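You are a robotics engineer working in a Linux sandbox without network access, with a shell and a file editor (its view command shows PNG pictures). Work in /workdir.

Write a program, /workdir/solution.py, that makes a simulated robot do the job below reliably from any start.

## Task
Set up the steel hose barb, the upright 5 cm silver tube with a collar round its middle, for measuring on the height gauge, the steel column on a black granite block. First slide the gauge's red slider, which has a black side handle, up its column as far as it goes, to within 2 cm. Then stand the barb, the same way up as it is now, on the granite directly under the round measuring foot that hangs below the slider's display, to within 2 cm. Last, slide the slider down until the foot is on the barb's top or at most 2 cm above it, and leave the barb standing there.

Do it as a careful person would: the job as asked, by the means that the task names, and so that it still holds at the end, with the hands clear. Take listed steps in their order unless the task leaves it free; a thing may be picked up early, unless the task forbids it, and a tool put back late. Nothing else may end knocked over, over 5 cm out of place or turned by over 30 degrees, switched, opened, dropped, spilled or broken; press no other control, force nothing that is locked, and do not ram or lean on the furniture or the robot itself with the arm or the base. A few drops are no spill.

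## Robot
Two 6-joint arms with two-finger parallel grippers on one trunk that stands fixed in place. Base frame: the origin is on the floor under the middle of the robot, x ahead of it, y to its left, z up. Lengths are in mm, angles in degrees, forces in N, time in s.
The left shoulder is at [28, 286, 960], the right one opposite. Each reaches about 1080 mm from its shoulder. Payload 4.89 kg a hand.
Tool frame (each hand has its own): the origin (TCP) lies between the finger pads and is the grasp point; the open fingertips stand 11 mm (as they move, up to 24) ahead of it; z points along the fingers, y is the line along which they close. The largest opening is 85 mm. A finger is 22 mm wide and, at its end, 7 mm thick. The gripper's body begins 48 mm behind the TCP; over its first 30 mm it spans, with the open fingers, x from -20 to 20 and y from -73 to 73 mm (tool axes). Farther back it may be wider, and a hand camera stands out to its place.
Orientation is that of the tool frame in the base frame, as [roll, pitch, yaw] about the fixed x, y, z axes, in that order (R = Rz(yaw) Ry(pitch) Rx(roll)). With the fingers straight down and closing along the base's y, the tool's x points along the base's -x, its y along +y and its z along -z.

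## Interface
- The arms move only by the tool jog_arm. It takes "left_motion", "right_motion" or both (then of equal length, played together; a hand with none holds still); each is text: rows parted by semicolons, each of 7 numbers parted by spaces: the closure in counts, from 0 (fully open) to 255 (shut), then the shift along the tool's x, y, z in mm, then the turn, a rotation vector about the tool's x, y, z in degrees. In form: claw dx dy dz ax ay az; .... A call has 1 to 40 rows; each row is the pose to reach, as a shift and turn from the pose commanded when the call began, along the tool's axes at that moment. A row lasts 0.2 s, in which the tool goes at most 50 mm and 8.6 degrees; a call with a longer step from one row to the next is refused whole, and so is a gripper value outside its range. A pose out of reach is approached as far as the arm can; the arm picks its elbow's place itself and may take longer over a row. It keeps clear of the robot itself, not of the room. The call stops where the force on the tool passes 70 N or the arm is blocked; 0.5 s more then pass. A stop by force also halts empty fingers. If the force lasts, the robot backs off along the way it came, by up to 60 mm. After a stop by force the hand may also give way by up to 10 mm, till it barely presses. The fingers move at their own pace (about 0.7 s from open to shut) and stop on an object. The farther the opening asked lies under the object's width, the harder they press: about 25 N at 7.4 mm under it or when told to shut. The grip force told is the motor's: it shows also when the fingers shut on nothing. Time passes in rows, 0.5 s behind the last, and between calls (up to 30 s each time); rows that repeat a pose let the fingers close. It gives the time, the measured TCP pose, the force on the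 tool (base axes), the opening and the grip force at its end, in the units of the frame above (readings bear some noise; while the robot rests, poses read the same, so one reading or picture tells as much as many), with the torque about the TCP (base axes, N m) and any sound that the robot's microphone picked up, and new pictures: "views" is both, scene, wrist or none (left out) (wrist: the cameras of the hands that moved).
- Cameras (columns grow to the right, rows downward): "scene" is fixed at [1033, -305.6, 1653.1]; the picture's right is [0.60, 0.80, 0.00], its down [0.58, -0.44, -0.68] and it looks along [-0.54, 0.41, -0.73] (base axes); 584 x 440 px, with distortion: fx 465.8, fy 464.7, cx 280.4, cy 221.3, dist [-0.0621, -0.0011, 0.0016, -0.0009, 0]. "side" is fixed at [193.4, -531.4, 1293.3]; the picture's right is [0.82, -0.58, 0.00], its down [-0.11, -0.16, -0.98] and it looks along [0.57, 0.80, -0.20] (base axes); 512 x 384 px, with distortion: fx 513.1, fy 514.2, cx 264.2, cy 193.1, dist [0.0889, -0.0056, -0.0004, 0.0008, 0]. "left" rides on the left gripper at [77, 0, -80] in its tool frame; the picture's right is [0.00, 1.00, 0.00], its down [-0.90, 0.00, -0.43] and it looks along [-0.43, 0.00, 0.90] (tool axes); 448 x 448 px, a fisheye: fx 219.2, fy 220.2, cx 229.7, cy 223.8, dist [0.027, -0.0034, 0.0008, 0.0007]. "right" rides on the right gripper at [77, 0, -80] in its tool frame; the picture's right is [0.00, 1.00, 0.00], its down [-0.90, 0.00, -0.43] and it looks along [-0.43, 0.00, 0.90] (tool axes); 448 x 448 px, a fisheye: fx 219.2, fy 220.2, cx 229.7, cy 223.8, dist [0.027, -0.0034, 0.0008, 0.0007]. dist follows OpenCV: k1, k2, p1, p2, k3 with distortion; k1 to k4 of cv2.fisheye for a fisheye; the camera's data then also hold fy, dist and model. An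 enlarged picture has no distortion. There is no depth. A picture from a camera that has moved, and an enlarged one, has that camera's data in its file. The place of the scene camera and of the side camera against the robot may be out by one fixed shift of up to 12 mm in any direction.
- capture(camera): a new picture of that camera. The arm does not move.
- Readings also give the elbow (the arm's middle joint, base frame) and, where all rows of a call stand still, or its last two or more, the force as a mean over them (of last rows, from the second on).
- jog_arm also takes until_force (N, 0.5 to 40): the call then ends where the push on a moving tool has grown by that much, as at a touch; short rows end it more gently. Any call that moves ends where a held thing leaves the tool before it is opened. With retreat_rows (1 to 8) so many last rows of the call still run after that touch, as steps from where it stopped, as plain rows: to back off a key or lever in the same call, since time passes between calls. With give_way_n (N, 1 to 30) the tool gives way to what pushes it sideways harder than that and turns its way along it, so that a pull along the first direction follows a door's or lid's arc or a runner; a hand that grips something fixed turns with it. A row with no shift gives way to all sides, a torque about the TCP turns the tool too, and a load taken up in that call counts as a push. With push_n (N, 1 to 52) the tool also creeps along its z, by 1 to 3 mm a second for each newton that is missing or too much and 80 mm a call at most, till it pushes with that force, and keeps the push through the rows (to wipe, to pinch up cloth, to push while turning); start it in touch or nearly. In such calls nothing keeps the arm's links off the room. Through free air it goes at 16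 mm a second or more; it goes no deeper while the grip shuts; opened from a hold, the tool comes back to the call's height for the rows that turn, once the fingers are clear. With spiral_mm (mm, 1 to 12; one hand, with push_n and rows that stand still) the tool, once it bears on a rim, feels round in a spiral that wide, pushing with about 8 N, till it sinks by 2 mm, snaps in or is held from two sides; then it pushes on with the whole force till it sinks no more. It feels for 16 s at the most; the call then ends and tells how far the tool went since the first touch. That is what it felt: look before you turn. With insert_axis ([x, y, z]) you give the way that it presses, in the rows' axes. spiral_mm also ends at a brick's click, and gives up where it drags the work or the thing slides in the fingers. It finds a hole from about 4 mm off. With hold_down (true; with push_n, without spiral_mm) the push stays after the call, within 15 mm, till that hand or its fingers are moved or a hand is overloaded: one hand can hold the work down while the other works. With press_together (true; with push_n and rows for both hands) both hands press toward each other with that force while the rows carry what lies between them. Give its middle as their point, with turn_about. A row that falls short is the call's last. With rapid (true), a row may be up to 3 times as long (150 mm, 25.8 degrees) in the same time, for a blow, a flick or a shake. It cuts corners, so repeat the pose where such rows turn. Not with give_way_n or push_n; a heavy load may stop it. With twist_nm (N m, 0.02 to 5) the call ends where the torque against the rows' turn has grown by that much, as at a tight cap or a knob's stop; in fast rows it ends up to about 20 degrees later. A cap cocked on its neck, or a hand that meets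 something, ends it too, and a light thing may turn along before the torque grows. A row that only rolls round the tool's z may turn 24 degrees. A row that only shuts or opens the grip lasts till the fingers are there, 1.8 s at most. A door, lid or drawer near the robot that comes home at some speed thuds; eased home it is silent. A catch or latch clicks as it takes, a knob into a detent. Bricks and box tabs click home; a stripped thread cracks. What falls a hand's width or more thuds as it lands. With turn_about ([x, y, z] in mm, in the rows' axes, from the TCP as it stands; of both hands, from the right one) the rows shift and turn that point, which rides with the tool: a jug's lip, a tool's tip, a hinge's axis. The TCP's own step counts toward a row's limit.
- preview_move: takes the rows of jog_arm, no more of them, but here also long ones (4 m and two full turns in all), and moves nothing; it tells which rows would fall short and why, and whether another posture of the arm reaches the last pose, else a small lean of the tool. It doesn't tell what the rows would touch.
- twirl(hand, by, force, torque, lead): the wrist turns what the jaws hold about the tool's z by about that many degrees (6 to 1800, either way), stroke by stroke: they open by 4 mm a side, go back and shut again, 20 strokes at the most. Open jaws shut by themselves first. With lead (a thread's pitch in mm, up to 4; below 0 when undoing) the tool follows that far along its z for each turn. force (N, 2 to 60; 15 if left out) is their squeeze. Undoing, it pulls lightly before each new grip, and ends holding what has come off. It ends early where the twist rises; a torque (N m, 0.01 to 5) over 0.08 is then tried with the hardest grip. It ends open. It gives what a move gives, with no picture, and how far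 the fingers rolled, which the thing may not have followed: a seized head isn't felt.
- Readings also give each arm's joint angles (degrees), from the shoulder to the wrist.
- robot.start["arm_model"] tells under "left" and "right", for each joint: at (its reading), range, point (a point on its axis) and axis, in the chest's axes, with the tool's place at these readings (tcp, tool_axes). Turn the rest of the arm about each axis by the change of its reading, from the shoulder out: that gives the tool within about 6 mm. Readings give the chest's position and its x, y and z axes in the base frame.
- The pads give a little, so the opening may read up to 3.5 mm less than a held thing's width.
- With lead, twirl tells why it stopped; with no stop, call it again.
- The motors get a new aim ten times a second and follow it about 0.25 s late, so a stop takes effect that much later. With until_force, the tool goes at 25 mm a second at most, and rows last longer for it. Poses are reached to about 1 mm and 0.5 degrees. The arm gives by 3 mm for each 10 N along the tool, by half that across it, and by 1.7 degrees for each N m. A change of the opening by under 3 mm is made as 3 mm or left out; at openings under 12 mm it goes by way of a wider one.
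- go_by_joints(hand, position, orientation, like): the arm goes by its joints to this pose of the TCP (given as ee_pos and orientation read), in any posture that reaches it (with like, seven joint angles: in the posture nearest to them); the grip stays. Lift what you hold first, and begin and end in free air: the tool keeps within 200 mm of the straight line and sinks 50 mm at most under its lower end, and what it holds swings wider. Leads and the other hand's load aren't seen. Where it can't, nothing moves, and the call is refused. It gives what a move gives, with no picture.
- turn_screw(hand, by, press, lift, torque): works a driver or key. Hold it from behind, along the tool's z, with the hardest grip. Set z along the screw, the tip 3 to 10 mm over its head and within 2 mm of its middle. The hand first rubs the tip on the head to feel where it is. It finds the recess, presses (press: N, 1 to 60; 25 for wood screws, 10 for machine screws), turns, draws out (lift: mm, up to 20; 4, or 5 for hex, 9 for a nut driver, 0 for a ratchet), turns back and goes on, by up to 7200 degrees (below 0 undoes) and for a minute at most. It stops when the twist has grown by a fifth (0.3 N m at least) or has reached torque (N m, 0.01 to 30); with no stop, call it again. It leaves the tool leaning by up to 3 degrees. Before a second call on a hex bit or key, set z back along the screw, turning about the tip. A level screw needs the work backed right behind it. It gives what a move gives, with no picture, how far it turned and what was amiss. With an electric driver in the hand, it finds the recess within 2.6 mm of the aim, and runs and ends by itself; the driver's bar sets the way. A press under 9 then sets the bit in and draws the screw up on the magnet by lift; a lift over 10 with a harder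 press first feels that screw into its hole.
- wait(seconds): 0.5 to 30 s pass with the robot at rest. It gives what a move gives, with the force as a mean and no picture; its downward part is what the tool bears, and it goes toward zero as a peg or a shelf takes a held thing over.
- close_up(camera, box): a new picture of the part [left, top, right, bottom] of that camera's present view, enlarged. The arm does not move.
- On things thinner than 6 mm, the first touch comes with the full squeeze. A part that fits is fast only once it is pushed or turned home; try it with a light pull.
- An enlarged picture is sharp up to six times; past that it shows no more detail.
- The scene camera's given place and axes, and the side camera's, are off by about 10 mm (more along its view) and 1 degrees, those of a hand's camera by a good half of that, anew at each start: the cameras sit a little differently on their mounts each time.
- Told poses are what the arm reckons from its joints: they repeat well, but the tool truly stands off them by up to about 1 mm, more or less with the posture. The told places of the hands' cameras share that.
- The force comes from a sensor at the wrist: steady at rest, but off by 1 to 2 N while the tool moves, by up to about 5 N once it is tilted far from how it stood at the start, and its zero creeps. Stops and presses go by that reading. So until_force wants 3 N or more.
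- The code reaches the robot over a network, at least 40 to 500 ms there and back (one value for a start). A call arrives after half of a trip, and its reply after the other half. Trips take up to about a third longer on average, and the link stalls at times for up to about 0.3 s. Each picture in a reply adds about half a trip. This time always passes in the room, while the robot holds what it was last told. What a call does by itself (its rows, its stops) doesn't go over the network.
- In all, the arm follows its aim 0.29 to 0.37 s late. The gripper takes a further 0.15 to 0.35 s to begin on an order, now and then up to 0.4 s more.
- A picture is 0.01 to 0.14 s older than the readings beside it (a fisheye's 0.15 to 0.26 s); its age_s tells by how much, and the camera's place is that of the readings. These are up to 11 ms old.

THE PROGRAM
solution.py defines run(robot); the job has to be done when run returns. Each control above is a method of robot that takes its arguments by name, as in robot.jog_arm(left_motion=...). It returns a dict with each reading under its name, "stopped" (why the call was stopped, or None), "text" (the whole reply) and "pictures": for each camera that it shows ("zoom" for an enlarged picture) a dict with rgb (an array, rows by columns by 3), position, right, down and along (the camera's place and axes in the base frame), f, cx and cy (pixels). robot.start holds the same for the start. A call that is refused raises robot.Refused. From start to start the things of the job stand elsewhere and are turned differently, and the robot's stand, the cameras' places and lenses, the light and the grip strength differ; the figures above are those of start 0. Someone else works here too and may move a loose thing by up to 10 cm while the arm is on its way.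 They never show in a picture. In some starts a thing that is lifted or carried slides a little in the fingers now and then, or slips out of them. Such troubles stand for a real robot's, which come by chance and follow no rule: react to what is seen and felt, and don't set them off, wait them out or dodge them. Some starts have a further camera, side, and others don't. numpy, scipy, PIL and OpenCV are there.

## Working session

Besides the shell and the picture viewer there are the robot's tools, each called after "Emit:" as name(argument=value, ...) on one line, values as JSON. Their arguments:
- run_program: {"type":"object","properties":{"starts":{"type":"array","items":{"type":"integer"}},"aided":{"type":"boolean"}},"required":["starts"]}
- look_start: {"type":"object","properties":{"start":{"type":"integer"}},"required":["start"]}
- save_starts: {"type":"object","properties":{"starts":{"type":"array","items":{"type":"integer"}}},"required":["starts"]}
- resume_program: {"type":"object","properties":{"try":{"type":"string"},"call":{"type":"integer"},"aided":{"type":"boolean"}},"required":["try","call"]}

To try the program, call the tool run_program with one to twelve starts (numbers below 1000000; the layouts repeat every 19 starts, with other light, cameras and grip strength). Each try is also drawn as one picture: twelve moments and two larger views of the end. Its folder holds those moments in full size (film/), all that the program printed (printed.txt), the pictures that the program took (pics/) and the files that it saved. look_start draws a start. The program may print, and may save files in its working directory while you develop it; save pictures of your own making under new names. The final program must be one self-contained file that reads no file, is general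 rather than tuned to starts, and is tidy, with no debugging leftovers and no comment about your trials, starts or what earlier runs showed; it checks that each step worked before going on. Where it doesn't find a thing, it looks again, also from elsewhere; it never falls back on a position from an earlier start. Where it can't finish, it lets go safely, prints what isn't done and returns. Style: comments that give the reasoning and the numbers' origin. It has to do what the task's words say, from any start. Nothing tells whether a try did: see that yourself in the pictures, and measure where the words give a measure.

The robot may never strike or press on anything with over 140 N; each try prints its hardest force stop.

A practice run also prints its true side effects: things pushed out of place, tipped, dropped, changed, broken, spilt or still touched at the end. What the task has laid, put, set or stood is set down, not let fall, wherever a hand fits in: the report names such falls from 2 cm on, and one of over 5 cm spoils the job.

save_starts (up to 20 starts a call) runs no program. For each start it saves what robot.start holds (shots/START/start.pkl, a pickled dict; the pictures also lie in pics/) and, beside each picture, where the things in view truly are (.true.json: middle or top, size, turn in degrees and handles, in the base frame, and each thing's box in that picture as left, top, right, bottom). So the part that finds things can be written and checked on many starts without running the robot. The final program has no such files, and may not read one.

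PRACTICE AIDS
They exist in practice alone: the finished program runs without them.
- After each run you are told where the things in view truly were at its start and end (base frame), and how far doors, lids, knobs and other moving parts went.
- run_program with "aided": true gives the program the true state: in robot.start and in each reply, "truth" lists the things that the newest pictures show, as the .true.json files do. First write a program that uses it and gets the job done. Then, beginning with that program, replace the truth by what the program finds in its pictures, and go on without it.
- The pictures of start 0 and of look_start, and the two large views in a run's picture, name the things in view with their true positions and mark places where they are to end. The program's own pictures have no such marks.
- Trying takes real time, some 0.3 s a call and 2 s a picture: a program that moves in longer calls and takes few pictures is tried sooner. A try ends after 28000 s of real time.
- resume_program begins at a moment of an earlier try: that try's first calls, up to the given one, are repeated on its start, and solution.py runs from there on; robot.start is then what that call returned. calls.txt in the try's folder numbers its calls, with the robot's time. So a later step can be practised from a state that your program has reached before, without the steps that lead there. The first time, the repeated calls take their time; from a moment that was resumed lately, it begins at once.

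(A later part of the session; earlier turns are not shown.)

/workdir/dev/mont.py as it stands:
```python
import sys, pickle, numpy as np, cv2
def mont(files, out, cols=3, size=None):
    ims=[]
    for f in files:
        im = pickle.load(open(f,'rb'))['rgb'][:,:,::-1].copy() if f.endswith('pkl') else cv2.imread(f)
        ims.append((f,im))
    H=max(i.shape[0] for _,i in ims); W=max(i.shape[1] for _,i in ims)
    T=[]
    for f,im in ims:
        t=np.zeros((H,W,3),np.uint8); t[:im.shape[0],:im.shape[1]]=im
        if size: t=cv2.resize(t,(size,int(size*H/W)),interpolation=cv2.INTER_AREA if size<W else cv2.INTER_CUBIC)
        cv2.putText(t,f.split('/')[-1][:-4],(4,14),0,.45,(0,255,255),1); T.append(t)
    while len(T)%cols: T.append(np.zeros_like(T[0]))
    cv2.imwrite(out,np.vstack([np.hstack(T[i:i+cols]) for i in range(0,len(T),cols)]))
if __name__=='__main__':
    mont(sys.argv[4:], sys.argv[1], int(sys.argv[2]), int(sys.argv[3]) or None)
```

```bash
cd /workdir; cat dev/trace.py dev/sabotage.py dev/sh.sh dev/build.sh; W=170 dev/sh.sh "SABOT|RECOV|TROUBLE|PLAN|INSPECT|BEST|STILL" runs/011_start2 runs/011_start5
```

```text
# ======== dev tracing
import pickle, time, os
np.set_printoptions(precision=1, suppress=True, linewidth=200)
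T = {'n': 0, 'truth': {}, 't': 0}
def log(*a):
    open('log.txt', 'a').write('%6.1f ' % T['t'] + ' '.join(map(str, a)) + '\n')
def _tr(name):
    for k, v in T['truth'].items():
        if k.startswith(name): return v
def _note(rep):
    t = rep.get('truth')
    if 'time' in rep: T['t'] = rep['time']
    if t is not None:
        t = t if isinstance(t, list) else t['things']
        T['truth'].update({x['name']: x for x in t}); T['fresh'] = [x['name'] for x in t]
def _barb():
    b = _tr('steel hose')
    return b and (b['centre'], b['tilt'], b['yaw'])
def _gauge():
    return _tr('granite') and _tr('slider') and np.r_[_tr('granite')['top'], 0, _tr('slider')['now']]
class Spy:
    def __init__(s, r): s.r = r; s.start = r.start; s.Refused = r.Refused; _note(r.start)
    def __getattr__(s, k):
        def call(**kw):
            rep = getattr(s.r, k)(**kw); _note(rep); return rep
        return call
def _wrap(cls, name, after):
    f = getattr(cls, name)
    def g(self, *a, **k):
        t0 = time.process_time()
        try: r = f(self, *a, **k)
        except Trouble as e:
            log('!!', name, e); raise
        T['cpu'] = time.process_time() - t0
        after(self, r, *a, **k); return r
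    setattr(cls, name, g)
def _saveview(arm, v, *a):
    v.tag = T['n']; T['n'] += 1
    d = dict(rgb=v.rgb, position=v.told_eye, right=v.told_axes[:, 0], down=v.told_axes[:, 1], along=v.told_axes[:, 2], f=v.focal[0], fy=v.focal[1], cx=v.centre[0], cy=v.centre[1],
             tool=(v.tcp, v.tool_axes), opening=arm.opening, truth=list(T['truth'].values()), mount=arm.mount.copy(), args=a, gauge=None if T['job'].gauge is None else T['job'].gauge.state.copy())
    if v.fisheye is not None: d.update(model='fisheye', dist=v.fisheye)
    pickle.dump(d, open('%03d_v.pkl' % v.tag, 'wb'))
    log('  view', v.tag, *a)
_wrap(Arm, 'zoom', _saveview); _wrap(Arm, 'look', _saveview)
def _followed(arm, r, w, *a, **k):
    b = _barb()
    held = '' if not (arm.claw == 255 and b) else 'barb %s in hand %s' % (b, (np.array(b[0]) - arm.tcp) @ arm.axes)
    log('  follow', len(w), w[-1], a or '', k or '', '->', arm.pose, 'F', arm.reading[arm.side + '_force'], 'w', arm.opening, (r or '')[:75], held)
_wrap(Arm, 'follow', _followed)
_wrap(Arm, 'grip', lambda arm, r, o: log('  grip', o, '->', arm.opening, arm.reading[arm.side + '_grip_force'], arm.reading[arm.side + '_force'], arm.reading['stopped'] or ''))
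_g = lambda job, r, *a: log('GAUGE', job.gauge.state, 'err', None if _gauge() is None else job.gauge.state - _gauge(), 'mount', job.arm.mount, 'cpu %.1f' % T['cpu'])
_wrap(Job, 'find_gauge', _g); _wrap(Job, 'check_gauge', _g)
for _n in ('slide', 'move_barb', 'work'): _wrap(Job, _n, lambda job, r, *a, n=_n: log('DONE', n))
_wrap(Job, 'inspect', lambda job, r, p: log('INSPECT', p, '->', r and (r.collar, np.round(r.lean), np.round(heading_of(r.axis))), 'true', _barb(), 'cpu %.1f' % T['cpu']))
_wrap(Job, 'plan', lambda job, r, b: log('PLAN', r[0], r[1], r[2], [len(x) for x in r[3]], r[4], 'cpu %.1f' % T['cpu']))
_likely, _best = likely_barbs, best_barb
def likely_barbs(views, g, c, rad, step, lying):
    t0 = time.process_time(); r = _likely(views, g, c, rad, step, lying)
    log('    likely', [v.tag for v in views], 'lying' if lying else 'upright', *['%.2f %s' % (s, b.collar[:2]) for s, b in r], 'cpu %.1f' % (time.process_time() - t0)); return r
def best_barb(views, g, place):
    T['sc'] = []; r = _best(views, g, place); sc = np.reshape(T['sc'], (-1, len(views))).mean(1); b = _barb()
    log('  BEST', [v.tag for v in views], '%.2f' % sc.max(initial=0), place, 'off %.0f' % np.linalg.norm((np.array(b[0]) - place)[:2]) if b else '', r and np.round(r.lean)); return r
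_agreement = agreement
def agreement(thing, view, blur):
    a = _agreement(thing, view, blur)
    T.get('sc', []).append(a)
    if blur == .4: log('  STILL %.2f' % a)
    elif isinstance(thing, Gauge): log('      agree', type(thing).__name__, view.tag, blur, '%.2f' % a, thing.state)
    return a
_init = Job.__init__
def _jinit(self, robot): T['job'] = self; _init(self, robot)
Job.__init__ = _jinit
_run = run
def run(robot):
    _run(Spy(robot))
# ======== practice harness: after each success, throw the barb down somewhere awkward and let the job recover
import zlib
ZONES = [((-20, 60), (-55, 55)), ((-20, 140), (-100, -86)), ((-20, 140), (-125, -100)), ((120, 170), (-330, -180)), ((60, 125), (-560, -450)), ((-40, 120), (-420, -150))]
ROUNDS = 5
def sabotage(job, rng, barb):
    take, put, width, legs, opening = job.plan(barb)
    job.travel(backed_off(take, STANDOFF)); job.arm.grip(opening); job.arm.move([take], until_force=5); job.arm.grip(0)
    job.arm.move([raised(take, 15)])
    xs, ys = ZONES[rng.integers(len(ZONES))]
    for n in range(60):
        if n % 20 == 19: xs, ys = ZONES[rng.integers(len(ZONES))]
        p = job.gauge.to_base((rng.uniform(*xs), rng.uniform(*ys), 0))
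        pose = np.r_[job.gauge.ground(p) + rng.uniform(38, 55) * UP, rng.uniform(-130, 170), rng.uniform(-40, 10)]
        out = job.at_gauge(0, -200, 70, 0, job.arm.pose[4]); up = np.r_[pose[:2], max(pose[2], out[2] - 15), pose[3:]]
        w = [np.r_[out[:2], job.arm.pose[2:]], np.r_[out[:3], pose[3:]], up, pose]
        if job.arm.clears(w + [backed_off(pose, 75)], job.gauge, 32): break
    else: raise Trouble('no sabotage')
    try: job.arm.move(w, 150); log('SABOTAGE', pose)
    finally: job.last_place = job.gauge.ground(job.arm.tcp) + COLLAR_HEIGHT * UP
    job.let_go(14)
def run(robot):
    robot = Spy(robot); job = Job(robot); rng = np.random.default_rng(zlib.crc32(robot.start['pictures']['right']['rgb'].tobytes()))
    job.other_arm.move([np.r_[400, 460, 1280, job.other_arm.pose[3:]]])
    job.find_gauge(); job.slide(TRAVEL)
    rounds = troubles = 0
    while troubles < 5:
        try:
            barb = job.find_barb()
            if job.is_under_foot(barb):
                log('RECOVERED', _barb()); troubles = 0; rounds += 1
                if rounds > ROUNDS: break
                sabotage(job, rng, barb)
            else:
                job.move_barb(barb)
        except Trouble as e:
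            log('TROUBLE', e); job.let_go(); troubles += 1 + 2 * ('not found' in str(e))
    print('rounds', rounds)
    job.travel(np.array([420., -300, 1250, -80, 75]))
#!/bin/bash
# sh.sh pattern files
pat=$1; shift
for f in "$@"; do echo "== $f"; grep -E "$pat" $f/log.txt | sed 's/(right hand): //; s/np.float64//g; s/array//g; s/ F \[[^]]*\]//; s/follow [0-9] \[[^]]*\]/follow/; s/  */ /g; s/; the commanded.*one)//' | cut -c1-${W:-150}; done
#!/bin/bash
# build.sh [extra dev files]
cd /workdir
python3 - "$@" <<'P'
import sys
parts=['src/00_head.py','src/10_view.py','src/20_things.py','src/30_arm.py','src/40_job.py']+sys.argv[1:]
open('solution.py','w').write('\n\n\n'.join(open(p).read().strip('\n') for p in parts)+'\n')
P
python3 -c "import solution" && wc -l solution.py
== runs/011_start2
 48.9 BEST [12] 0.66 [ 700.2 -373.3 885.1] off 1 0.0
 60.1 BEST [13, 14] 0.74 [ 699.8 -372.1 885.1] off 1 0.0
 60.1 INSPECT [ 699.8 -372.1 885.1] -> (([ 698.8, -373.2, 885.4]), (0.0), (168.0)) true ([699.0, -373.0, 886.0], 0, 58.0) cpu 1.3
 60.1 PLAN [ 692.3 -373.2 891.6 0. 40. ] [623. 150.2 936.3 0.1 40. ] 18.0 [4, 3] 44.0 cpu 0.3
 64.6 STILL 0.58
 75.0 TROUBLE a move fell short (stopped in row 8 the held thing left the tool
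 84.0 BEST [16, 17] 0.00 [ 689.3 -269.1 885.1] off 70 None
 84.0 INSPECT [ 689.3 -269.1 885.1] -> None true ([632.0, -309.0, 869.0], 97, 53.0) cpu 1.1
 91.1 BEST [20] 0.48 [ 633.3 -309.7 869.8] off 1 None
 91.1 BEST [21] 0.39 [ 858.7 -430.1 869.8] off 257 None
 91.1 BEST [22] 0.48 [ 785.9 -409.1 869.8] off 184 97.0
 115.0 BEST [23, 24] 0.24 [ 785.4 -402.8 869.8] off 180 None
 115.0 INSPECT [ 785.4 -402.8 869.8] -> None true ([632.0, -309.0, 869.0], 97, 53.0) cpu 1.2
 120.2 BEST [31] 0.56 [ 918. -407.9 869.8] off 303 97.0
 157.1 BEST [32, 33] 0.38 [ 915.1 -386.4 869.8] off 293 None
 157.1 INSPECT [ 915.1 -386.4 869.8] -> None true ([632.0, -309.0, 869.0], 97, 53.0) cpu 1.3
 162.7 BEST [34] 0.34 [754. 220. 914.8] off 543 None
 162.7 BEST [35] 0.37 [487.8 190.1 869.8] off 520 None
 162.7 BEST [36] 0.46 [ 851.5 -427.9 869.8] off 250 None
 162.7 BEST [37] 0.45 [ 475.3 -462.5 869.8] off 219 None
 162.7 BEST [38] 0.41 [ 841.8 -107.2 869.8] off 291 None
 169.6 BEST [45] 0.52 [ 947. -689.5 869.8] off 494 97.0
 205.9 BEST [46, 47] 0.33 [ 947.1 -687.2 869.8] off 492 None
 205.9 INSPECT [ 947.1 -687.2 869.8] -> None true ([632.0, -309.0, 869.0], 97, 53.0) cpu 1.7
 212.1 BEST [48] 0.36 [1044.4 -739. 869.8] off 596 None
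 212.1 BEST [49] 0.64 [ 915.7 -345.7 869.8] off 286 97.0
 220.8 BEST [50, 51] 0.37 [ 917.2 -344.9 869.9] off 287 None
 220.8 INSPECT [ 917.2 -344.9 869.9] -> None true ([632.0, -309.0, 869.0], 97, 53.0) cpu 1.9
 226.4 BEST [52] 0.59 [ 529.1 -818.2 869.8] off 519 97.0
 235.1 BEST [53, 54] 0.00 [ 529.1 -841. 869.8] off 542 None
 235.1 INSPECT [ 529.1 -841. 869.8] -> None true ([632.0, -309.0, 869.0], 97, 53.0) cpu 1.1
 240.5 BEST [55] 0.41 [ 841.4 -112.4 869.8] off 287 None
 240.5 BEST [56] 0.49 [ 487.9 -727.5 869.8] off 443 97.0
 249.1 BEST [57, 58] 0.00 [ 488. -728.7 869.8] off 444 None
 249.1 INSPECT [ 488. -728.7 869.8] -> None true ([632.0, -309.0, 869.0], 97, 53.0) cpu 1.2
 256.5 BEST [65] 0.30 [887.4 -53.5 869.8] off 361 None
 256.5 BEST [66] 0.43 [ 842.9 -102.1 869.8] off 295 None
 256.5 BEST [67] 0.48 [1014.5 486.7 869.8] off 883 None
 256.5 BEST [68] 0.30 [753.8 223.7 914.8] off 546 None
 256.5 BEST [69] 0.47 [798.3 265.6 869.8] off 598 None
 256.5 BEST [70] 0.47 [ 788.4 -333.1 869.8] off 158 None
 292.8 BEST [77] 0.58 [ 636.5 -305.7 869.8] off 6 97.0
 331.8 BEST [78, 79] 0.66 [ 633.8 -309.8 869.8] off 2 97.0
 331.8 INSPECT [ 633.8 -309.8 869.8] -> (([ 633.2, -310.4, 870. ]), (97.0), (145.0)) true ([632.0, -309.0, 869.0], 97, 53.0) cpu 2.9
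 331.8 PLAN [ 624.6 -304.3 886.7 144.9 -50. ] [611.7 150.2 938.5 0.1 47. ] 18.0 [4, 3] 44.0 cpu 1.0
 341.1 STILL 0.41
 374.8 BEST [81, 82] 0.80 [611.9 150.4 930.1] off 19 0.0
 374.8 INSPECT [611.9 150.4 930.1] -> (([630.4, 150.6, 930. ]), (0.0), (-122.0)) true ([631.0, 151.0, 931.0], 0, -76.0) cpu 3.0
 374.8 RECOVERED ([631.0, 151.0, 931.0], 0, -76.0)
 374.8 PLAN [623.9 150.6 936.3 0. 40. ] [623. 150.2 936.3 0.1 40. ] 18.0 [2, 2] 44.0 cpu 0.8
 399.5 SABOTAGE [776.8 -42. 909.1 -76.8 -1. ]
 410.4 BEST [83, 84] 0.81 [777.3 -42.5 885.1] off 13 97.0
 410.4 INSPECT [777.3 -42.5 885.1] -> (([779.4, -53.3, 869.8]), (97.0), (-78.0)) true ([780.0, -55.0, 869.0], 97, -169.0) cpu 2.6
 410.4 PLAN [781.7 -63.6 886.5 -77.5 -50. ] [611.7 150.2 938.5 0.1 47. ] 18.0 [4, 3] 44.0 cpu 0.9
 419.6 STILL 0.41
 451.1 BEST [86, 87] 0.81 [611.5 149.6 930.1] off 20 0.0
 451.1 INSPECT [611.5 149.6 930.1] -> (([630.5, 149.4, 930.2]), (0.0), (-86.0)) true ([631.0, 149.0, 931.0], 0, -72.0) cpu 2.8
 451.1 RECOVERED ([631.0, 149.0, 931.0], 0, -72.0)
 451.1 PLAN [623.9 149.4 936.5 0. 40. ] [623. 150.2 936.3 0.1 40. ] 18.0 [2, 2] 44.0 cpu 0.6
 477.1 SABOTAGE [728.4 27.4 904.5 -88.4 -28.3]
 490.5 BEST [88, 89] 0.79 [728. 27.2 885.1] off 2 97.0
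 490.5 INSPECT [728. 27.2 885.1] -> (([727.2, 26.6, 870.4]), (97.0), (-87.0)) true ([728.0, 25.0, 869.0], 97, -179.0) cpu 2.2
 490.5 PLAN [727.7 16. 887. -87.3 -50. ] [611.7 150.2 938.5 0.1 47. ] 18.0 [4, 2] 44.0 cpu 1.4
 500.0 STILL 0.42
 510.6 TROUBLE a move fell short (stopped in row 7 the held thing left the tool
 522.9 BEST [91, 92] 0.00 [683.7 -44.4 885.1] off 66 None
 522.9 INSPECT [683.7 -44.4 885.1] -> None true ([715.0, 14.0, 869.0], 97, -179.0) cpu 1.6
 530.3 BEST [95] 0.70 [706.1 13. 869.8] off 9 97.0
 555.1 BEST [96, 97] 0.79 [714.6 15.4 869.9] off 1 97.0
 555.1 INSPECT [714.6 15.4 869.9] -> (([714.5, 15. , 870.2]), (97.0), (-85.0)) true ([715.0, 14.0, 869.0], 97, -179.0) cpu 1.4
 555.1 PLAN [715.4 4.5 886.9 -85.3 -50. ] [611.7 150.2 938.5 0.1 47. ] 18.0 [3, 3] 44.0 cpu 0.6
 563.1 STILL 0.36
 573.2 TROUBLE a move fell short (stopped in row 7 the held thing left the tool
 586.6 BEST [99, 100] 0.73 [710.4 1.8 885.1] off 15 97.0
 586.6 INSPECT [710.4 1.8 885.1] -> (([712.5, 18.4, 870.2]), (97.0), (-85.0)) true ([713.0, 17.0, 869.0], 97, 180.0) cpu 1.4
 586.6 PLAN [713.4 7.9 886.9 -84.9 -50. ] [611.7 150.2 938.5 0.1 47. ] 18.0 [3, 3] 44.0 cpu 0.6
 594.4 STILL 0.34
 605.1 BEST [102, 103] 0.76 [712.5 18.4 870.2] off 1 97.0
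 605.1 INSPECT [712.5 18.4 870.2] -> (([712.3, 18.3, 870.1]), (97.0), (-85.0)) true ([713.0, 17.0, 869.0], 97, 180.0) cpu 2.4
 628.3 TROUBLE a move fell short (stopped in row 4 the held thing left the tool
 637.6 BEST [104, 105] 0.00 [631.8 64.7 885.1] off 44 None
 637.6 INSPECT [631.8 64.7 885.1] -> None true ([672.0, 47.0, 869.0], 97, 83.0) cpu 2.0
 645.5 BEST [108] 0.74 [669.6 47.9 869.8] off 3 97.0
 663.1 BEST [109, 110] 0.74 [670.2 47.6 869.8] off 2 97.0
 663.1 INSPECT [670.2 47.6 869.8] -> (([670.3, 47.3, 870.1]), (97.0), (6.0)) true ([672.0, 47.0, 869.0], 97, 83.0) cpu 2.0
 671.5 PLAN [670.2 47.9 886. 96. 20. ] [ 680.9 -209.7 885.7 0.1 20. ] 51.0 [2, 2] 77.0 cpu 17.2
 689.0 STILL 0.75
 710.2 TROUBLE a move fell short (stopped in row 9 the held thing left the tool
 720.2 BEST [113, 114] 0.00 [ 677.1 -108.8 885.1] off 43 None
 720.2 INSPECT [ 677.1 -108.8 885.1] -> None true ([676.0, -66.0, 869.0], 97, 51.0) cpu 1.6
 727.7 BEST [117] 0.65 [675.7 -65.4 869.8] off 1 97.0
 744.9 BEST [118, 119] 0.76 [675.7 -68.5 869.8] off 3 97.0
 744.9 INSPECT [675.7 -68.5 869.8] -> (([674.4, -65.8, 870.6]), (97.0), (-26.0)) true ([676.0, -66.0, 869.0], 97, 51.0) cpu 1.5
 744.9 PLAN [681.7 -69.4 888.6 -25.8 -42. ] [610.7 150.2 935.9 0.1 55. ] 18.0 [4, 3] 44.0 cpu 2.0
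 752.9 STILL 0.46
 781.9 BEST [121, 122] 0.75 [611. 150. 930.1] off 21 0.0
 781.9 INSPECT [611. 150. 930.1] -> (([631.7, 149.4, 930.1]), (0.0), (-135.0)) true ([632.0, 149.0, 931.0], 0, 156.0) cpu 1.8
 781.9 RECOVERED ([632.0, 149.0, 931.0], 0, 156.0)
 781.9 PLAN [625.2 149.4 936.3 0. 40. ] [623. 150.2 936.3 0.1 40. ] 18.0 [2, 2] 44.0 cpu 0.4
 803.6 TROUBLE a move fell short (stopped in row 24 the held thing left the tool
 815.7 BEST [123, 124] 0.71 [628.6 -49.4 885.1] off 27 97.0
 815.7 INSPECT [628.6 -49.4 885.1] -> (([635.2, -76.6, 870.2]), (97.0), (73.0)) true ([636.0, -75.0, 869.0], 97, 53.0) cpu 2.1
 827.4 PLAN [635.2 -76.6 887. 73.1 0. ] [ 680.3 -209.7 886.5 -89.9 0. ] 18.0 [2, 2] 44.0 cpu 7.3
 831.7 STILL 0.66
 863.5 BEST [127, 128] 0.70 [ 679.8 -209.8 885.1] off 3 97.0
 863.5 INSPECT [ 679.8 -209.8 885.1] -> (([ 680.6, -210.9, 869.9]), (97.0), (-91.0)) true ([681.0, -212.0, 869.0], 97, -92.0) cpu 1.7
 863.5 PLAN [ 680.4 -221.4 886.6 -91.3 -50. ] [611.7 150.2 938.5 0.1 47. ] 18.0 [4, 3] 44.0 cpu 0.7
 872.0 STILL 0.33
 880.3 BEST [130, 131] 0.72 [ 680.6 -210.9 869.9] off 1 97.0
 880.3 INSPECT [ 680.6 -210.9 869.9] -> (([ 680.4, -210.8, 870.1]), (97.0), (-91.0)) true ([681.0, -212.0, 869.0], 97, -92.0) cpu 1.8
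 919.7 BEST [132, 133] 0.78 [611. 149.3 930.1] off 19 0.0
 919.7 INSPECT [611. 149.3 930.1] -> (([630.3, 149.4, 929.5]), (0.0), (-127.0)) true ([630.0, 149.0, 931.0], 0, -179.0) cpu 1.7
 919.7 RECOVERED ([630.0, 149.0, 931.0], 0, -179.0)
 919.7 PLAN [623.8 149.4 935.8 0. 40. ] [623. 150.2 936.3 0.1 40. ] 18.0 [2, 2] 44.0 cpu 0.4
 947.6 SABOTAGE [ 782.5 -114.3 900.6 -72.5 7.7]
 958.3 BEST [134, 135] 0.70 [ 782.6 -114.7 885.1] off 18 97.0
 958.3 INSPECT [ 782.6 -114.7 885.1] -> (([ 788.9, -131.2, 869.9]), (97.0), (-72.0)) true ([789.0, -132.0, 869.0], 97, -42.0) cpu 1.4
 958.3 PLAN [ 792.1 -141.3 886.6 -72.5 -50. ] [611.7 150.2 938.5 0.1 47. ] 18.0 [4, 3] 44.0 cpu 0.5
 966.0 STILL 0.55
 997.5 BEST [137, 138] 0.77 [611.4 150.1 930.1] off 19 0.0
 997.5 INSPECT [611.4 150.1 930.1] -> (([630. , 149.5, 930.2]), (0.0), (-117.0)) true ([630.0, 149.0, 931.0], 0, 177.0) cpu 2.2
 997.5 RECOVERED ([630.0, 149.0, 931.0], 0, 177.0)
 997.5 PLAN [623.5 149.5 936.5 0. 40. ] [623. 150.2 936.3 0.1 40. ] 18.0 [2, 2] 44.0 cpu 0.6
1016.0 TROUBLE a move fell short (stopped in row 8 the held thing left the tool
1025.0 BEST [139, 140] 0.71 [629.7 -49.2 885.1] off 28 97.0
1025.0 INSPECT [629.7 -49.2 885.1] -> (([604.1, -37.9, 870.2]), (97.0), (-89.0)) true ([604.0, -39.0, 869.0], 97, 179.0) cpu 1.4
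1025.0 PLAN [604.3 -48.4 886.9 -88.9 -50. ] [611.7 150.2 938.5 0.1 47. ] 18.0 [4, 3] 44.0 cpu 0.5
1033.2 STILL 0.29
1041.4 BEST [142, 143] 0.74 [604.1 -37.9 870.2] off 1 97.0
1041.4 INSPECT [604.1 -37.9 870.2] -> (([604.1, -37.9, 870.3]), (97.0), (-89.0)) true ([604.0, -39.0, 869.0], 97, 179.0) cpu 1.5
1079.4 BEST [144, 145] 0.82 [611.3 149.5 930.1] off 20 0.0
1079.4 INSPECT [611.3 149.5 930.1] -> (([631.2, 149.5, 930.2]), (0.0), (-101.0)) true ([631.0, 149.0, 931.0], 0, -70.0) cpu 1.8
1079.4 RECOVERED ([631.0, 149.0, 931.0], 0, -70.0)
== runs/011_start5
 48.5 BEST [12] 0.72 [560.7 -94.1 884.2] off 1 0.0
 58.9 BEST [13, 14] 0.78 [560.4 -94.8 884.2] off 0 0.0
 58.9 INSPECT [560.4 -94.8 884.2] -> (([559.8, -95.2, 884.7]), (0.0), (128.0)) true ([560.0, -95.0, 886.0], 0, -78.0) cpu 1.4
 58.9 PLAN [553.3 -95.2 891. 0. 40. ] [673.9 150.3 935.5 0.1 40. ] 18.0 [4, 3] 44.0 cpu 0.3
 63.4 STILL 0.73
 90.8 BEST [16, 17] 0.75 [673.8 150.7 929.2] off 8 0.0
 90.8 INSPECT [673.8 150.7 929.2] -> (([682. , 150.8, 929.3]), (0.0), (91.0)) true ([682.0, 150.0, 931.0], 0, -78.0) cpu 2.1
 90.8 RECOVERED ([682.0, 150.0, 931.0], 0, -78.0)
 90.8 PLAN [675.5 150.8 935.6 0. 40. ] [673.9 150.3 935.5 0.1 40. ] 18.0 [2, 2] 44.0 cpu 0.2
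 111.1 SABOTAGE [ 812.4 -160.7 904.8 42.5 -3.1]
 121.2 BEST [18, 19] 0.77 [ 814.1 -159.9 884.2] off 7 97.0
 121.2 INSPECT [ 814.1 -159.9 884.2] -> (([ 817.7, -155.9, 869.7]), (97.0), (43.0)) true ([819.0, -155.0, 869.0], 97, -49.0) cpu 1.7
 131.1 PLAN [ 817.7 -155.9 886.5 42.7 0. ] [770.7 -49.6 885.7 -89.9 0. ] 18.0 [2, 2] 44.0 cpu 5.7
 134.3 STILL 0.72
 149.4 TROUBLE a move fell short (stopped in row 21 the held thing left the tool
 160.7 BEST [22, 23] 0.00 [770.4 -49.7 884.2] off 34 None
 160.7 INSPECT [770.4 -49.7 884.2] -> None true ([773.0, -84.0, 869.0], 97, -171.0) cpu 1.2
 167.7 BEST [26] 0.80 [773.2 -86.1 869. ] off 2 97.0
 183.8 BEST [27, 28] 0.75 [773.9 -85.5 869.1] off 2 97.0
 183.8 INSPECT [773.9 -85.5 869.1] -> (([773.8, -85.7, 869.6]), (97.0), (101.0)) true ([773.0, -84.0, 869.0], 97, -171.0) cpu 1.2
 192.2 PLAN [773.8 -85.7 886.4 100.9 0. ] [ 730.8 -209.6 885.7 -89.9 0. ] 18.0 [2, 2] 44.0 cpu 4.8
 197.2 STILL 0.64
 215.0 TROUBLE a move fell short (stopped in row 8 the held thing left the tool
 226.3 BEST [31, 32] 0.65 [ 731.1 -210.3 884.2] off 28 97.0
 226.3 INSPECT [ 731.1 -210.3 884.2] -> (([ 732.7, -238.9, 868.9]), (97.0), (95.0)) true ([732.0, -238.0, 869.0], 97, 2.0) cpu 1.8
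 226.3 PLAN [ 732. -230.8 886.9 94.9 -42. ] [661.6 150.3 935.1 0.1 55. ] 18.0 [4, 3] 44.0 cpu 3.0
 235.1 STILL 0.56
 266.4 BEST [34, 35] 0.78 [661.1 149.5 929.2] off 20 0.0
 266.4 INSPECT [661.1 149.5 929.2] -> (([681.5, 150.5, 929.3]), (0.0), (-76.0)) true ([681.0, 150.0, 931.0], 0, -75.0) cpu 1.6
 266.4 RECOVERED ([681.0, 150.0, 931.0], 0, -75.0)
 266.4 PLAN [674.9 150.5 935.6 0. 40. ] [673.9 150.3 935.5 0.1 40. ] 18.0 [2, 2] 44.0 cpu 0.4
 291.0 SABOTAGE [ 748.3 29.8 913.3 -114.9 -26.7]
 305.8 BEST [36, 37] 0.74 [749.1 29.7 884.2] off 3 97.0
 305.8 INSPECT [749.1 29.7 884.2] -> (([750.8, 34.2, 869.7]), (97.0), (-112.0)) true ([750.0, 33.0, 869.0], 97, 156.0) cpu 1.5
 305.8 PLAN [ 746.9 24.5 886.3 -112. -50. ] [662.6 150.3 937.7 0.1 47. ] 18.0 [4, 2] 44.0 cpu 1.0
 315.9 STILL 0.61
 347.4 BEST [39, 40] 0.79 [661.4 149.9 929.2] off 17 0.0
 347.4 INSPECT [661.4 149.9 929.2] -> (([677.9, 149.9, 929.8]), (0.0), (-18.0)) true ([678.0, 150.0, 931.0], 0, -75.0) cpu 2.6
 347.4 RECOVERED ([678.0, 150.0, 931.0], 0, -75.0)
 347.4 PLAN [671.3 149.9 936. 0. 40. ] [673.9 150.3 935.5 0.1 40. ] 18.0 [2, 2] 44.0 cpu 0.4
 368.6 TROUBLE a move fell short (stopped in row 20 the held thing left the tool
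 378.6 BEST [41, 42] 0.00 [ 727.9 -197.7 884.2] off 75 None
 378.6 INSPECT [ 727.9 -197.7 884.2] -> None true ([653.0, -198.0, 869.0], 97, 149.0) cpu 1.7
 386.1 BEST [45] 0.55 [ 650.9 -197.7 869. ] off 2 97.0
 412.1 BEST [46, 47] 0.71 [ 652.7 -198.6 869. ] off 1 97.0
 412.1 INSPECT [ 652.7 -198.6 869. ] -> (([ 652.6, -198.5, 869.3]), (97.0), (46.0)) true ([653.0, -198.0, 869.0], 97, 149.0) cpu 2.7
 412.1 PLAN [ 658.3 -192.6 887.3 46. -42. ] [661.6 150.3 935.1 0.1 55. ] 18.0 [4, 3] 44.0 cpu 4.7
 423.1 STILL 0.70
 433.2 TROUBLE a move fell short (stopped in row 6 the held thing left the tool
 443.3 BEST [49, 50] 0.00 [ 731.3 -193.4 884.2] off 48 None
 443.3 INSPECT [ 731.3 -193.4 884.2] -> None true ([686.0, -208.0, 869.0], 97, 143.0) cpu 2.1
 451.2 BEST [53] 0.69 [ 686.5 -210.2 869. ] off 2 97.0
 478.5 BEST [54, 55] 0.71 [ 686. -209.1 869.1] off 1 97.0
 478.5 INSPECT [ 686. -209.1 869.1] -> (([ 685.3, -209.2, 869.5]), (97.0), (49.0)) true ([686.0, -208.0, 869.0], 97, 143.0) cpu 2.8
 478.5 PLAN [ 690.6 -203. 887.5 49.5 -42. ] [661.6 150.3 935.1 0.1 55. ] 18.0 [4, 3] 44.0 cpu 3.4
 488.3 STILL 0.64
 519.3 BEST [57, 58] 0.78 [662.2 150.5 929.2] off 21 0.0
 519.3 INSPECT [662.2 150.5 929.2] -> (([683. , 150.5, 929.4]), (0.0), (-114.0)) true ([683.0, 150.0, 931.0], 0, 61.0) cpu 2.7
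 519.3 RECOVERED ([683.0, 150.0, 931.0], 0, 61.0)
 519.3 PLAN [676.4 150.5 935.6 0. 40. ] [673.9 150.3 935.5 0.1 40. ] 18.0 [2, 2] 44.0 cpu 0.7
 544.5 SABOTAGE [828.9 -32.5 904.6 119.9 -7.1]
 556.5 BEST [59, 60] 0.84 [828.4 -31.8 884.2] off 11 97.0
 556.5 INSPECT [828.4 -31.8 884.2] -> (([823.2, -23. , 869.5]), (97.0), (120.0)) true ([823.0, -22.0, 869.0], 97, -146.0) cpu 2.6
 569.8 PLAN [823.2 -23. 886.3 120.4 0. ] [ 770.8 -209.6 885.7 -89.9 0. ] 18.0 [2, 2] 44.0 cpu 8.8
 575.8 STILL 0.70
 608.8 BEST [63, 64] 0.77 [ 770.6 -209.7 884.2] off 1 97.0
 608.8 INSPECT [ 770.6 -209.7 884.2] -> (([ 771.2, -209. , 869.3]), (97.0), (-90.0)) true ([771.0, -211.0, 869.0], 97, 4.0) cpu 1.9
 608.8 PLAN [ 771.2 -219.5 886. -89.8 -50. ] [662.6 150.3 937.7 0.1 47. ] 18.0 [4, 3] 44.0 cpu 0.7
 617.5 STILL 0.72
 648.9 BEST [66, 67] 0.78 [662.5 149.9 929.2] off 20 0.0
 648.9 INSPECT [662.5 149.9 929.2] -> (([682. , 150.6, 929.5]), (0.0), (164.0)) true ([682.0, 150.0, 931.0], 0, 60.0) cpu 1.5
 648.9 RECOVERED ([682.0, 150.0, 931.0], 0, 60.0)
 648.9 PLAN [675.4 150.6 935.8 0. 40. ] [673.9 150.3 935.5 0.1 40. ] 18.0 [2, 2] 44.0 cpu 0.4
 672.0 SABOTAGE [ 798.4 -318.4 911.5 -11.8 -19.1]
 681.9 BEST [68, 69] 0.66 [ 798.5 -318.3 884.2] off 5 97.0
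 681.9 INSPECT [ 798.5 -318.3 884.2] -> (([ 793.3, -317.3, 869.5]), (97.0), (-11.0)) true ([794.0, -318.0, 869.0], 97, 82.0) cpu 2.1
 693.1 PLAN [ 793.3 -317.3 886.2 -11.3 0. ] [770.7 -49.6 885.7 -89.9 0. ] 18.0 [2, 2] 44.0 cpu 6.7
 696.5 STILL 0.60
 706.3 TROUBLE a move fell short (stopped in row 5 the held thing left the tool
 715.9 BEST [72, 73] 0.71 [ 793.6 -317. 884.2] off 22 97.0
 715.9 INSPECT [ 793.6 -317. 884.2] -> (([ 772.1, -309.5, 869.8]), (97.0), (-19.0)) true ([773.0, -310.0, 869.0], 97, 77.0) cpu 1.3
 725.5 PLAN [ 772.1 -309.5 886.5 -19.4 0. ] [ 770.8 -209.6 885.7 -89.9 0. ] 18.0 [2, 2] 44.0 cpu 6.0
 729.0 STILL 0.60
 756.4 BEST [76, 77] 0.78 [ 770.9 -209.7 884.2] off 0 97.0
 756.4 INSPECT [ 770.9 -209.7 884.2] -> (([ 770.8, -208.7, 869.6]), (97.0), (-89.0)) true ([771.0, -210.0, 869.0], 97, 6.0) cpu 1.6
 756.4 PLAN [ 770.9 -219.3 886.2 -89.2 -50. ] [662.6 150.3 937.7 0.1 47. ] 18.0 [4, 3] 44.0 cpu 0.6
 764.7 STILL 0.70
 795.8 BEST [79, 80] 0.78 [662.4 150.1 929.2] off 20 0.0
 795.8 INSPECT [662.4 150.1 929.2] -> (([682.1, 151.2, 928.8]), (0.0), (-106.0)) true ([682.0, 151.0, 931.0], 0, 51.0) cpu 1.5
 795.8 RECOVERED ([682.0, 151.0, 931.0], 0, 51.0)
```

```bash
cd /workdir; W=170 dev/sh.sh "SABOT|RECOV|TROUBLE|INSPECT|BEST|STILL" runs/011_start8 runs/011_start30 | grep -vE "INSPECT.*\(\(" | cut -c1-120; cd runs/011_start2; python3 ../../dev/mont.py /tmp/m.png 4 330 018_v.pkl 019_v.pkl 020_v.pkl 022_v.pkl 031_v.pkl 049_v.pkl 052_v.pkl 077_v.pkl; grep -n "likely \[18\|likely \[20\]" log.txt
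```

```text
== runs/011_start8
 49.3 BEST [12] 0.80 [808.8 -95.6 885.5] off 3 0.0
 60.9 BEST [13, 14] 0.78 [808. -95.7 885.5] off 2 0.0
 65.7 STILL 0.66
 92.0 BEST [16, 17] 0.73 [674.6 99.7 930.5] off 4 0.0
 92.0 RECOVERED ([679.0, 100.0, 931.0], 0, 94.0)
 116.0 SABOTAGE [ 846.3 -130.2 912.1 -128.2 -8.8]
 128.6 BEST [18, 19] 0.75 [ 846.2 -129.5 885.5] off 3 97.0
 138.7 STILL 0.39
 171.6 BEST [21, 22] 0.77 [662.8 99.6 930.5] off 18 0.0
 171.6 RECOVERED ([681.0, 100.0, 931.0], 0, 77.0)
 196.0 SABOTAGE [ 846. -148.1 912.1 -105.4 -36.2]
 208.2 BEST [23, 24] 0.70 [ 846. -147.9 885.5] off 1 97.0
 217.6 STILL 0.59
 227.9 TROUBLE a move fell short (stopped in row 6 the held thing left the tool
 240.3 BEST [26, 27] 0.77 [ 843.7 -158.9 885.5] off 25 97.0
 249.8 STILL 0.48
 281.6 BEST [29, 30] 0.79 [662.1 98.8 930.5] off 19 0.0
 281.6 RECOVERED ([681.0, 99.0, 931.0], 0, 57.0)
 304.4 SABOTAGE [ 657. -144.4 904.3 -89.2 -26.6]
 316.1 BEST [31, 32] 0.68 [ 657. -145. 885.5] off 6 97.0
 324.1 STILL 0.55
 355.6 BEST [34, 35] 0.77 [663.4 99.3 930.5] off 19 0.0
 355.6 RECOVERED ([682.0, 99.0, 931.0], 0, 26.0)
 382.7 SABOTAGE [800.3 -1.5 914.5 -94.8 -25. ]
 387.4 INSPECT [800.6 -3.1 885.5] -> None true ([832.0, -17.0, 869.0], 97, -59.0) cpu 0.6
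 393.3 BEST [42] 0.62 [ 970.1 -378.7 885.5] off 387 97.0
 407.9 BEST [43, 44] 0.39 [ 966.7 -396. 870.3] off 402 None
 407.9 INSPECT [ 966.7 -396. 870.3] -> None true ([832.0, -17.0, 869.0], 97, -59.0) cpu 2.8
 442.0 BEST [45] 0.53 [ 507.7 -760.5 870.3] off 811 97.0
 450.6 BEST [46, 47] 0.00 [ 508.7 -759.4 870.3] off 810 None
 450.6 INSPECT [ 508.7 -759.4 870.3] -> None true ([832.0, -17.0, 869.0], 97, -59.0) cpu 2.5
 456.9 BEST [48] 0.76 [834.8 -15. 870.3] off 3 97.0
 469.2 BEST [49, 50] 0.76 [834.8 -14. 870.3] off 4 97.0
 484.0 STILL 0.40
 497.1 TROUBLE a move fell short (stopped in row 20 the held thing left the tool
 507.9 BEST [52, 53] 0.00 [731.1 -99.6 885.5] off 40 None
 507.9 INSPECT [731.1 -99.6 885.5] -> None true ([771.0, -103.0, 869.0], 97, -82.0) cpu 2.1
 516.0 BEST [56] 0.78 [ 773.1 -103.8 870.3] off 2 97.0
 541.1 BEST [57, 58] 0.76 [ 774.1 -103.4 870.4] off 3 97.0
 564.2 STILL 0.70
 592.9 BEST [61, 62] 0.76 [ 731.2 -259.9 885.5] off 4 97.0
 601.3 STILL 0.60
 633.2 BEST [64, 65] 0.77 [663.4 99.9 930.5] off 19 0.0
 633.2 RECOVERED ([682.0, 99.0, 931.0], 0, 88.0)
 655.5 SABOTAGE [ 686.4 -181.2 915.8 18.1 -30.6]
 666.2 BEST [66, 67] 0.77 [ 685.9 -180.6 885.5] off 4 97.0
 675.0 STILL 0.80
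 705.2 BEST [69, 70] 0.77 [661.8 99.8 930.5] off 20 0.0
 705.2 RECOVERED ([682.0, 99.0, 931.0], 0, 95.0)
== runs/011_start30
 47.5 BEST [12] 0.66 [ 871.5 -221. 885.1] off 1 0.0
 57.7 BEST [13, 14] 0.78 [ 871.4 -220.8 885.1] off 1 0.0
 62.0 STILL 0.51
 88.2 BEST [16, 17] 0.76 [622.3 149.7 930.1] off 9 0.0
 88.2 RECOVERED ([631.0, 151.0, 931.0], 0, 30.0)
 110.2 SABOTAGE [ 657.6 47.8 909.2 -108.4 -3.2]
 114.1 INSPECT [657.6 48. 885.1] -> None true ([653.0, 36.0, 869.0], 97, -7.0) cpu 0.3
 119.4 BEST [24] 0.38 [1041.1 -739. 869.9] off 867 None
 119.4 BEST [25] 0.48 [ 943.7 -689.5 869.9] off 782 97.0
 156.0 BEST [26, 27] 0.27 [ 944.3 -686.4 869.9] off 779 None
 156.0 INSPECT [ 944.3 -686.4 869.9] -> None true ([653.0, 36.0, 869.0], 97, -7.0) cpu 1.6
 161.8 BEST [28] 0.63 [ 914. -345.7 869.9] off 462 97.0
 169.0 BEST [29, 30] 0.31 [ 914.8 -345.7 869.9] off 463 None
 169.0 INSPECT [ 914.8 -345.7 869.9] -> None true ([653.0, 36.0, 869.0], 97, -7.0) cpu 1.2
 173.7 BEST [31] 0.54 [ 527.5 -816.6 869.9] off 862 97.0
 181.7 BEST [32, 33] 0.00 [ 527.5 -846.4 869.9] off 891 None
 181.7 INSPECT [ 527.5 -846.4 869.9] -> None true ([653.0, 36.0, 869.0], 97, -7.0) cpu 1.2
 186.9 BEST [34] 0.69 [651.2 36.1 869.9] off 2 97.0
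 194.6 BEST [35, 36] 0.72 [652.2 37.1 869.9] off 1 97.0
 204.0 STILL 0.21
 212.6 BEST [38, 39] 0.73 [652.5 36.6 870.3] off 1 97.0
 252.2 BEST [40, 41] 0.80 [611.5 149.4 930.1] off 20 0.0
 252.2 RECOVERED ([631.0, 149.0, 931.0], 0, 34.0)
 275.2 SABOTAGE [791.8 -91. 901.1 -92.3 -23.1]
 286.4 BEST [42, 43] 0.76 [792.1 -91.1 885.1] off 2 97.0
 294.4 STILL 0.28
 302.2 BEST [45, 46] 0.78 [790.8 -88.4 870.3] off 1 97.0
 339.8 BEST [47, 48] 0.80 [611. 150.2 930.1] off 19 0.0
 339.8 RECOVERED ([630.0, 151.0, 931.0], 0, 34.0)
 368.1 SABOTAGE [ 795.8 -153.8 909.2 -60.7 -7.3]
 378.3 BEST [49, 50] 0.75 [ 796.2 -154.1 885.1] off 13 97.0
 386.4 STILL 0.22
 393.7 BEST [52, 53] 0.72 [ 802.3 -163.7 870.5] off 2 97.0
 432.0 BEST [54, 55] 0.80 [611.6 149.6 930.1] off 19 0.0
 432.0 RECOVERED ([631.0, 150.0, 931.0], 0, 22.0)
 457.6 SABOTAGE [ 652.6 49.9 915.4 -109.3 -12.5]
 471.0 BEST [56, 57] 0.75 [653. 49.7 885.1] off 6 97.0
 482.0 STILL 0.24
 493.9 BEST [59, 60] 0.74 [654.8 44.8 870.2] off 1 97.0
 534.5 BEST [61, 62] 0.76 [611. 150.1 930.1] off 19 0.0
 534.5 RECOVERED ([630.0, 150.0, 931.0], 0, 2.0)
 557.9 SABOTAGE [767.9 33.2 909.7 -52.4 -37.1]
 571.0 BEST [63, 64] 0.82 [768.6 32.6 885.1] off 1 97.0
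 585.5 STILL 0.28
 594.4 BEST [66, 67] 0.77 [766.9 32.2 870.1] off 1 97.0
 630.9 BEST [68, 69] 0.79 [610.4 149.6 930.1] off 21 0.0
 630.9 RECOVERED ([631.0, 150.0, 931.0], 0, 10.0)
85:  91.1     likely [18, 19] upright cpu 1.1
86:  91.1     likely [18, 19] lying 0.48 [ 633.3 -309.7] 0.40 [ 858.7 -430.1] 0.39 [ 837.7 -428.7] 0.35 [ 785.9 -409.1] cpu 13.6
88:  91.1     likely [20] upright cpu 0.0
89:  91.1     likely [20] lying 0.57 [ 633.3 -309.7] 0.41 [ 631.3 -309.7] 0.38 [ 631.3 -314.7] 0.35 [ 636.3 -306.7] cpu 0.6
```

View /tmp/m.png

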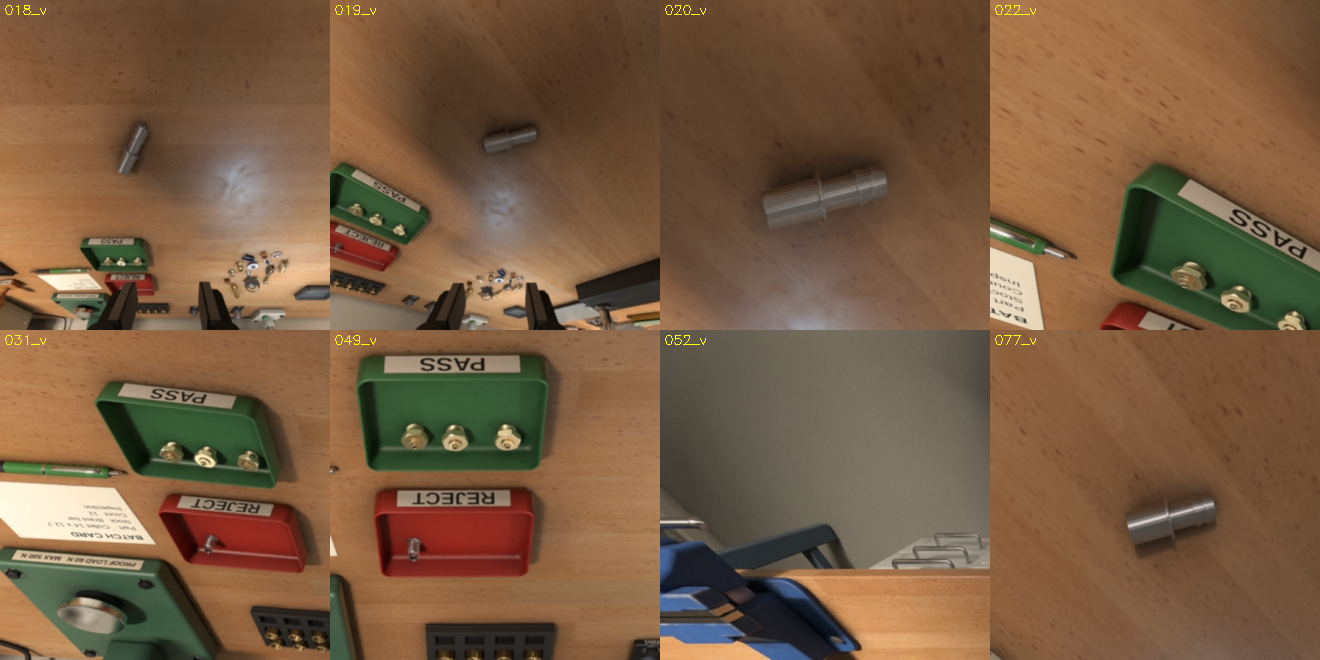

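```bash
cd /workdir; cat dev/off.py dev/samples.py dev/t_close.py; ls runs/009_start21 runs/011_start2 | head -20; du -sh runs; df -h /workdir | tail -1
```

```text
import sys, glob, pickle, time, numpy as np
sys.path.insert(0,'/workdir')
src='\n'.join(open('/workdir/src/'+f).read() for f in ('00_head.py','10_view.py','20_things.py','30_arm.py','40_job.py'))
exec(src)
np.set_printoptions(precision=2,suppress=True,linewidth=170)
def V(f):
    p=pickle.load(open(f,'rb')); v=View(p,p['mount'],*p['tool'],p['opening']); v.p=p; v.name=f
    return v
def true_barb(v):
    t=[t for t in v.p['truth'] if t['name'].startswith('steel hose')][0]
    return t
def draw(view, pts, k=2, col=(0,255,0), im=None):
    if im is None: im=cv2.resize((255*(view.rgb/255.)**.7).astype(np.uint8)[:,:,::-1],None,fx=k,fy=k,interpolation=cv2.INTER_CUBIC)
    for u in view.project(pts):
        if np.abs(u).max()<5000: cv2.circle(im,(int(round(((u[0]+.5)*k-.5)*16)),int(round(((u[1]+.5)*k-.5)*16))),16,col,-1,cv2.LINE_AA,4)
    return im
exec(open('/workdir/dev/off.py').read())
def samples(pat):
    for f in sorted(glob.glob('/workdir/runs/%s/samples.pkl'%pat)):
        d=f[:-11]
        for k,s in enumerate(pickle.load(open(f,'rb'))):
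            s=dict(s); s['name']=d.split('/')[-2]+':%d'%k
            for key in ('wide','close'): s[key]=[V(d+'%03d_v.pkl'%t) for t in s[key]]
            for key in ('tile','standoff','held'): s[key]=V(d+'%03d_v.pkl'%s[key]) if key in s else None
            s['barb']=Barb(s['barb']); s['gauge']=Gauge(s['gauge'])
            yield s
exec(open('/workdir/dev/t_lying.py').read().split("if __name__")[0])
def fine(views,g,centre,blur,f):
    out=[]
    for lying in (False,True):
        c=g.ground(grid(*(centre[:2,None]+[-20,20]),1.,[0]))+(9 if lying else COLLAR_HEIGHT)*UP
        C=[];A=[];S=[]
        for ax in ([turn('yz',(97,h))@UP for h in range(0,360,5)] if lying else [UP]):
            a=np.tile(ax,(len(c),1)); C.append(c);A.append(a);S.append(np.mean([scan_barb(v,c,a,blur) for v in views],0))
        C,A,S=np.vstack(C),np.vstack(A),np.concatenate(S)
        for i in best_apart(np.c_[C,15*A],S,4,4,range(len(S))):
            b=refine(Barb([*C[i],*A[i]]),views,(1.5,1,.7),(3,3,.7,.1*lying,.1*lying,0))
            out.append((b,S[i],*[np.mean([parts(v,b.collar[None],b.axis[None],bl)[0] for v in views],0) for bl in (.25,)]))
    return out
for s in samples(sys.argv[1]):
    t0=time.time(); b=s['barb']; R=fine(s['close'],s['gauge'],b.collar+[3,-4,0],.5,None)
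    ok=[r for r in R if np.linalg.norm(r[0].collar-b.collar)<3 and r[0].axis@b.axis>.97]; no=[r for r in R if r not in ok]
    print(s['name'],'L' if b.lean>45 else 'U','scan %.2f/%.2f'%tuple(max([r[1] for r in x],default=0) for x in (ok,no)),*['%s %.2f/%.2f'%(k,*[max([f(r[2][None])[0] for r in x],default=0) for x in (ok,no)]) for k,f in VAR.items()],'%.1fs'%(time.time()-t0),ok[0][0].collar+1.25*ok[0][0].axis-s['truth'][0] if ok else '',sep=' | ')
runs/009_start21:
000_v.pkl
001_v.pkl
002_v.pkl
003_v.pkl
004_v.pkl
005_v.pkl
006_v.pkl
007_v.pkl
008_v.pkl
009_v.pkl
010_v.pkl
011_v.pkl
012_v.pkl
013_v.pkl
014_v.pkl
015_v.pkl
016_v.pkl
017_v.pkl
018_v.pkl
1.2G	runs
/dev/vda        252G  2.6G   79G   4% /
```

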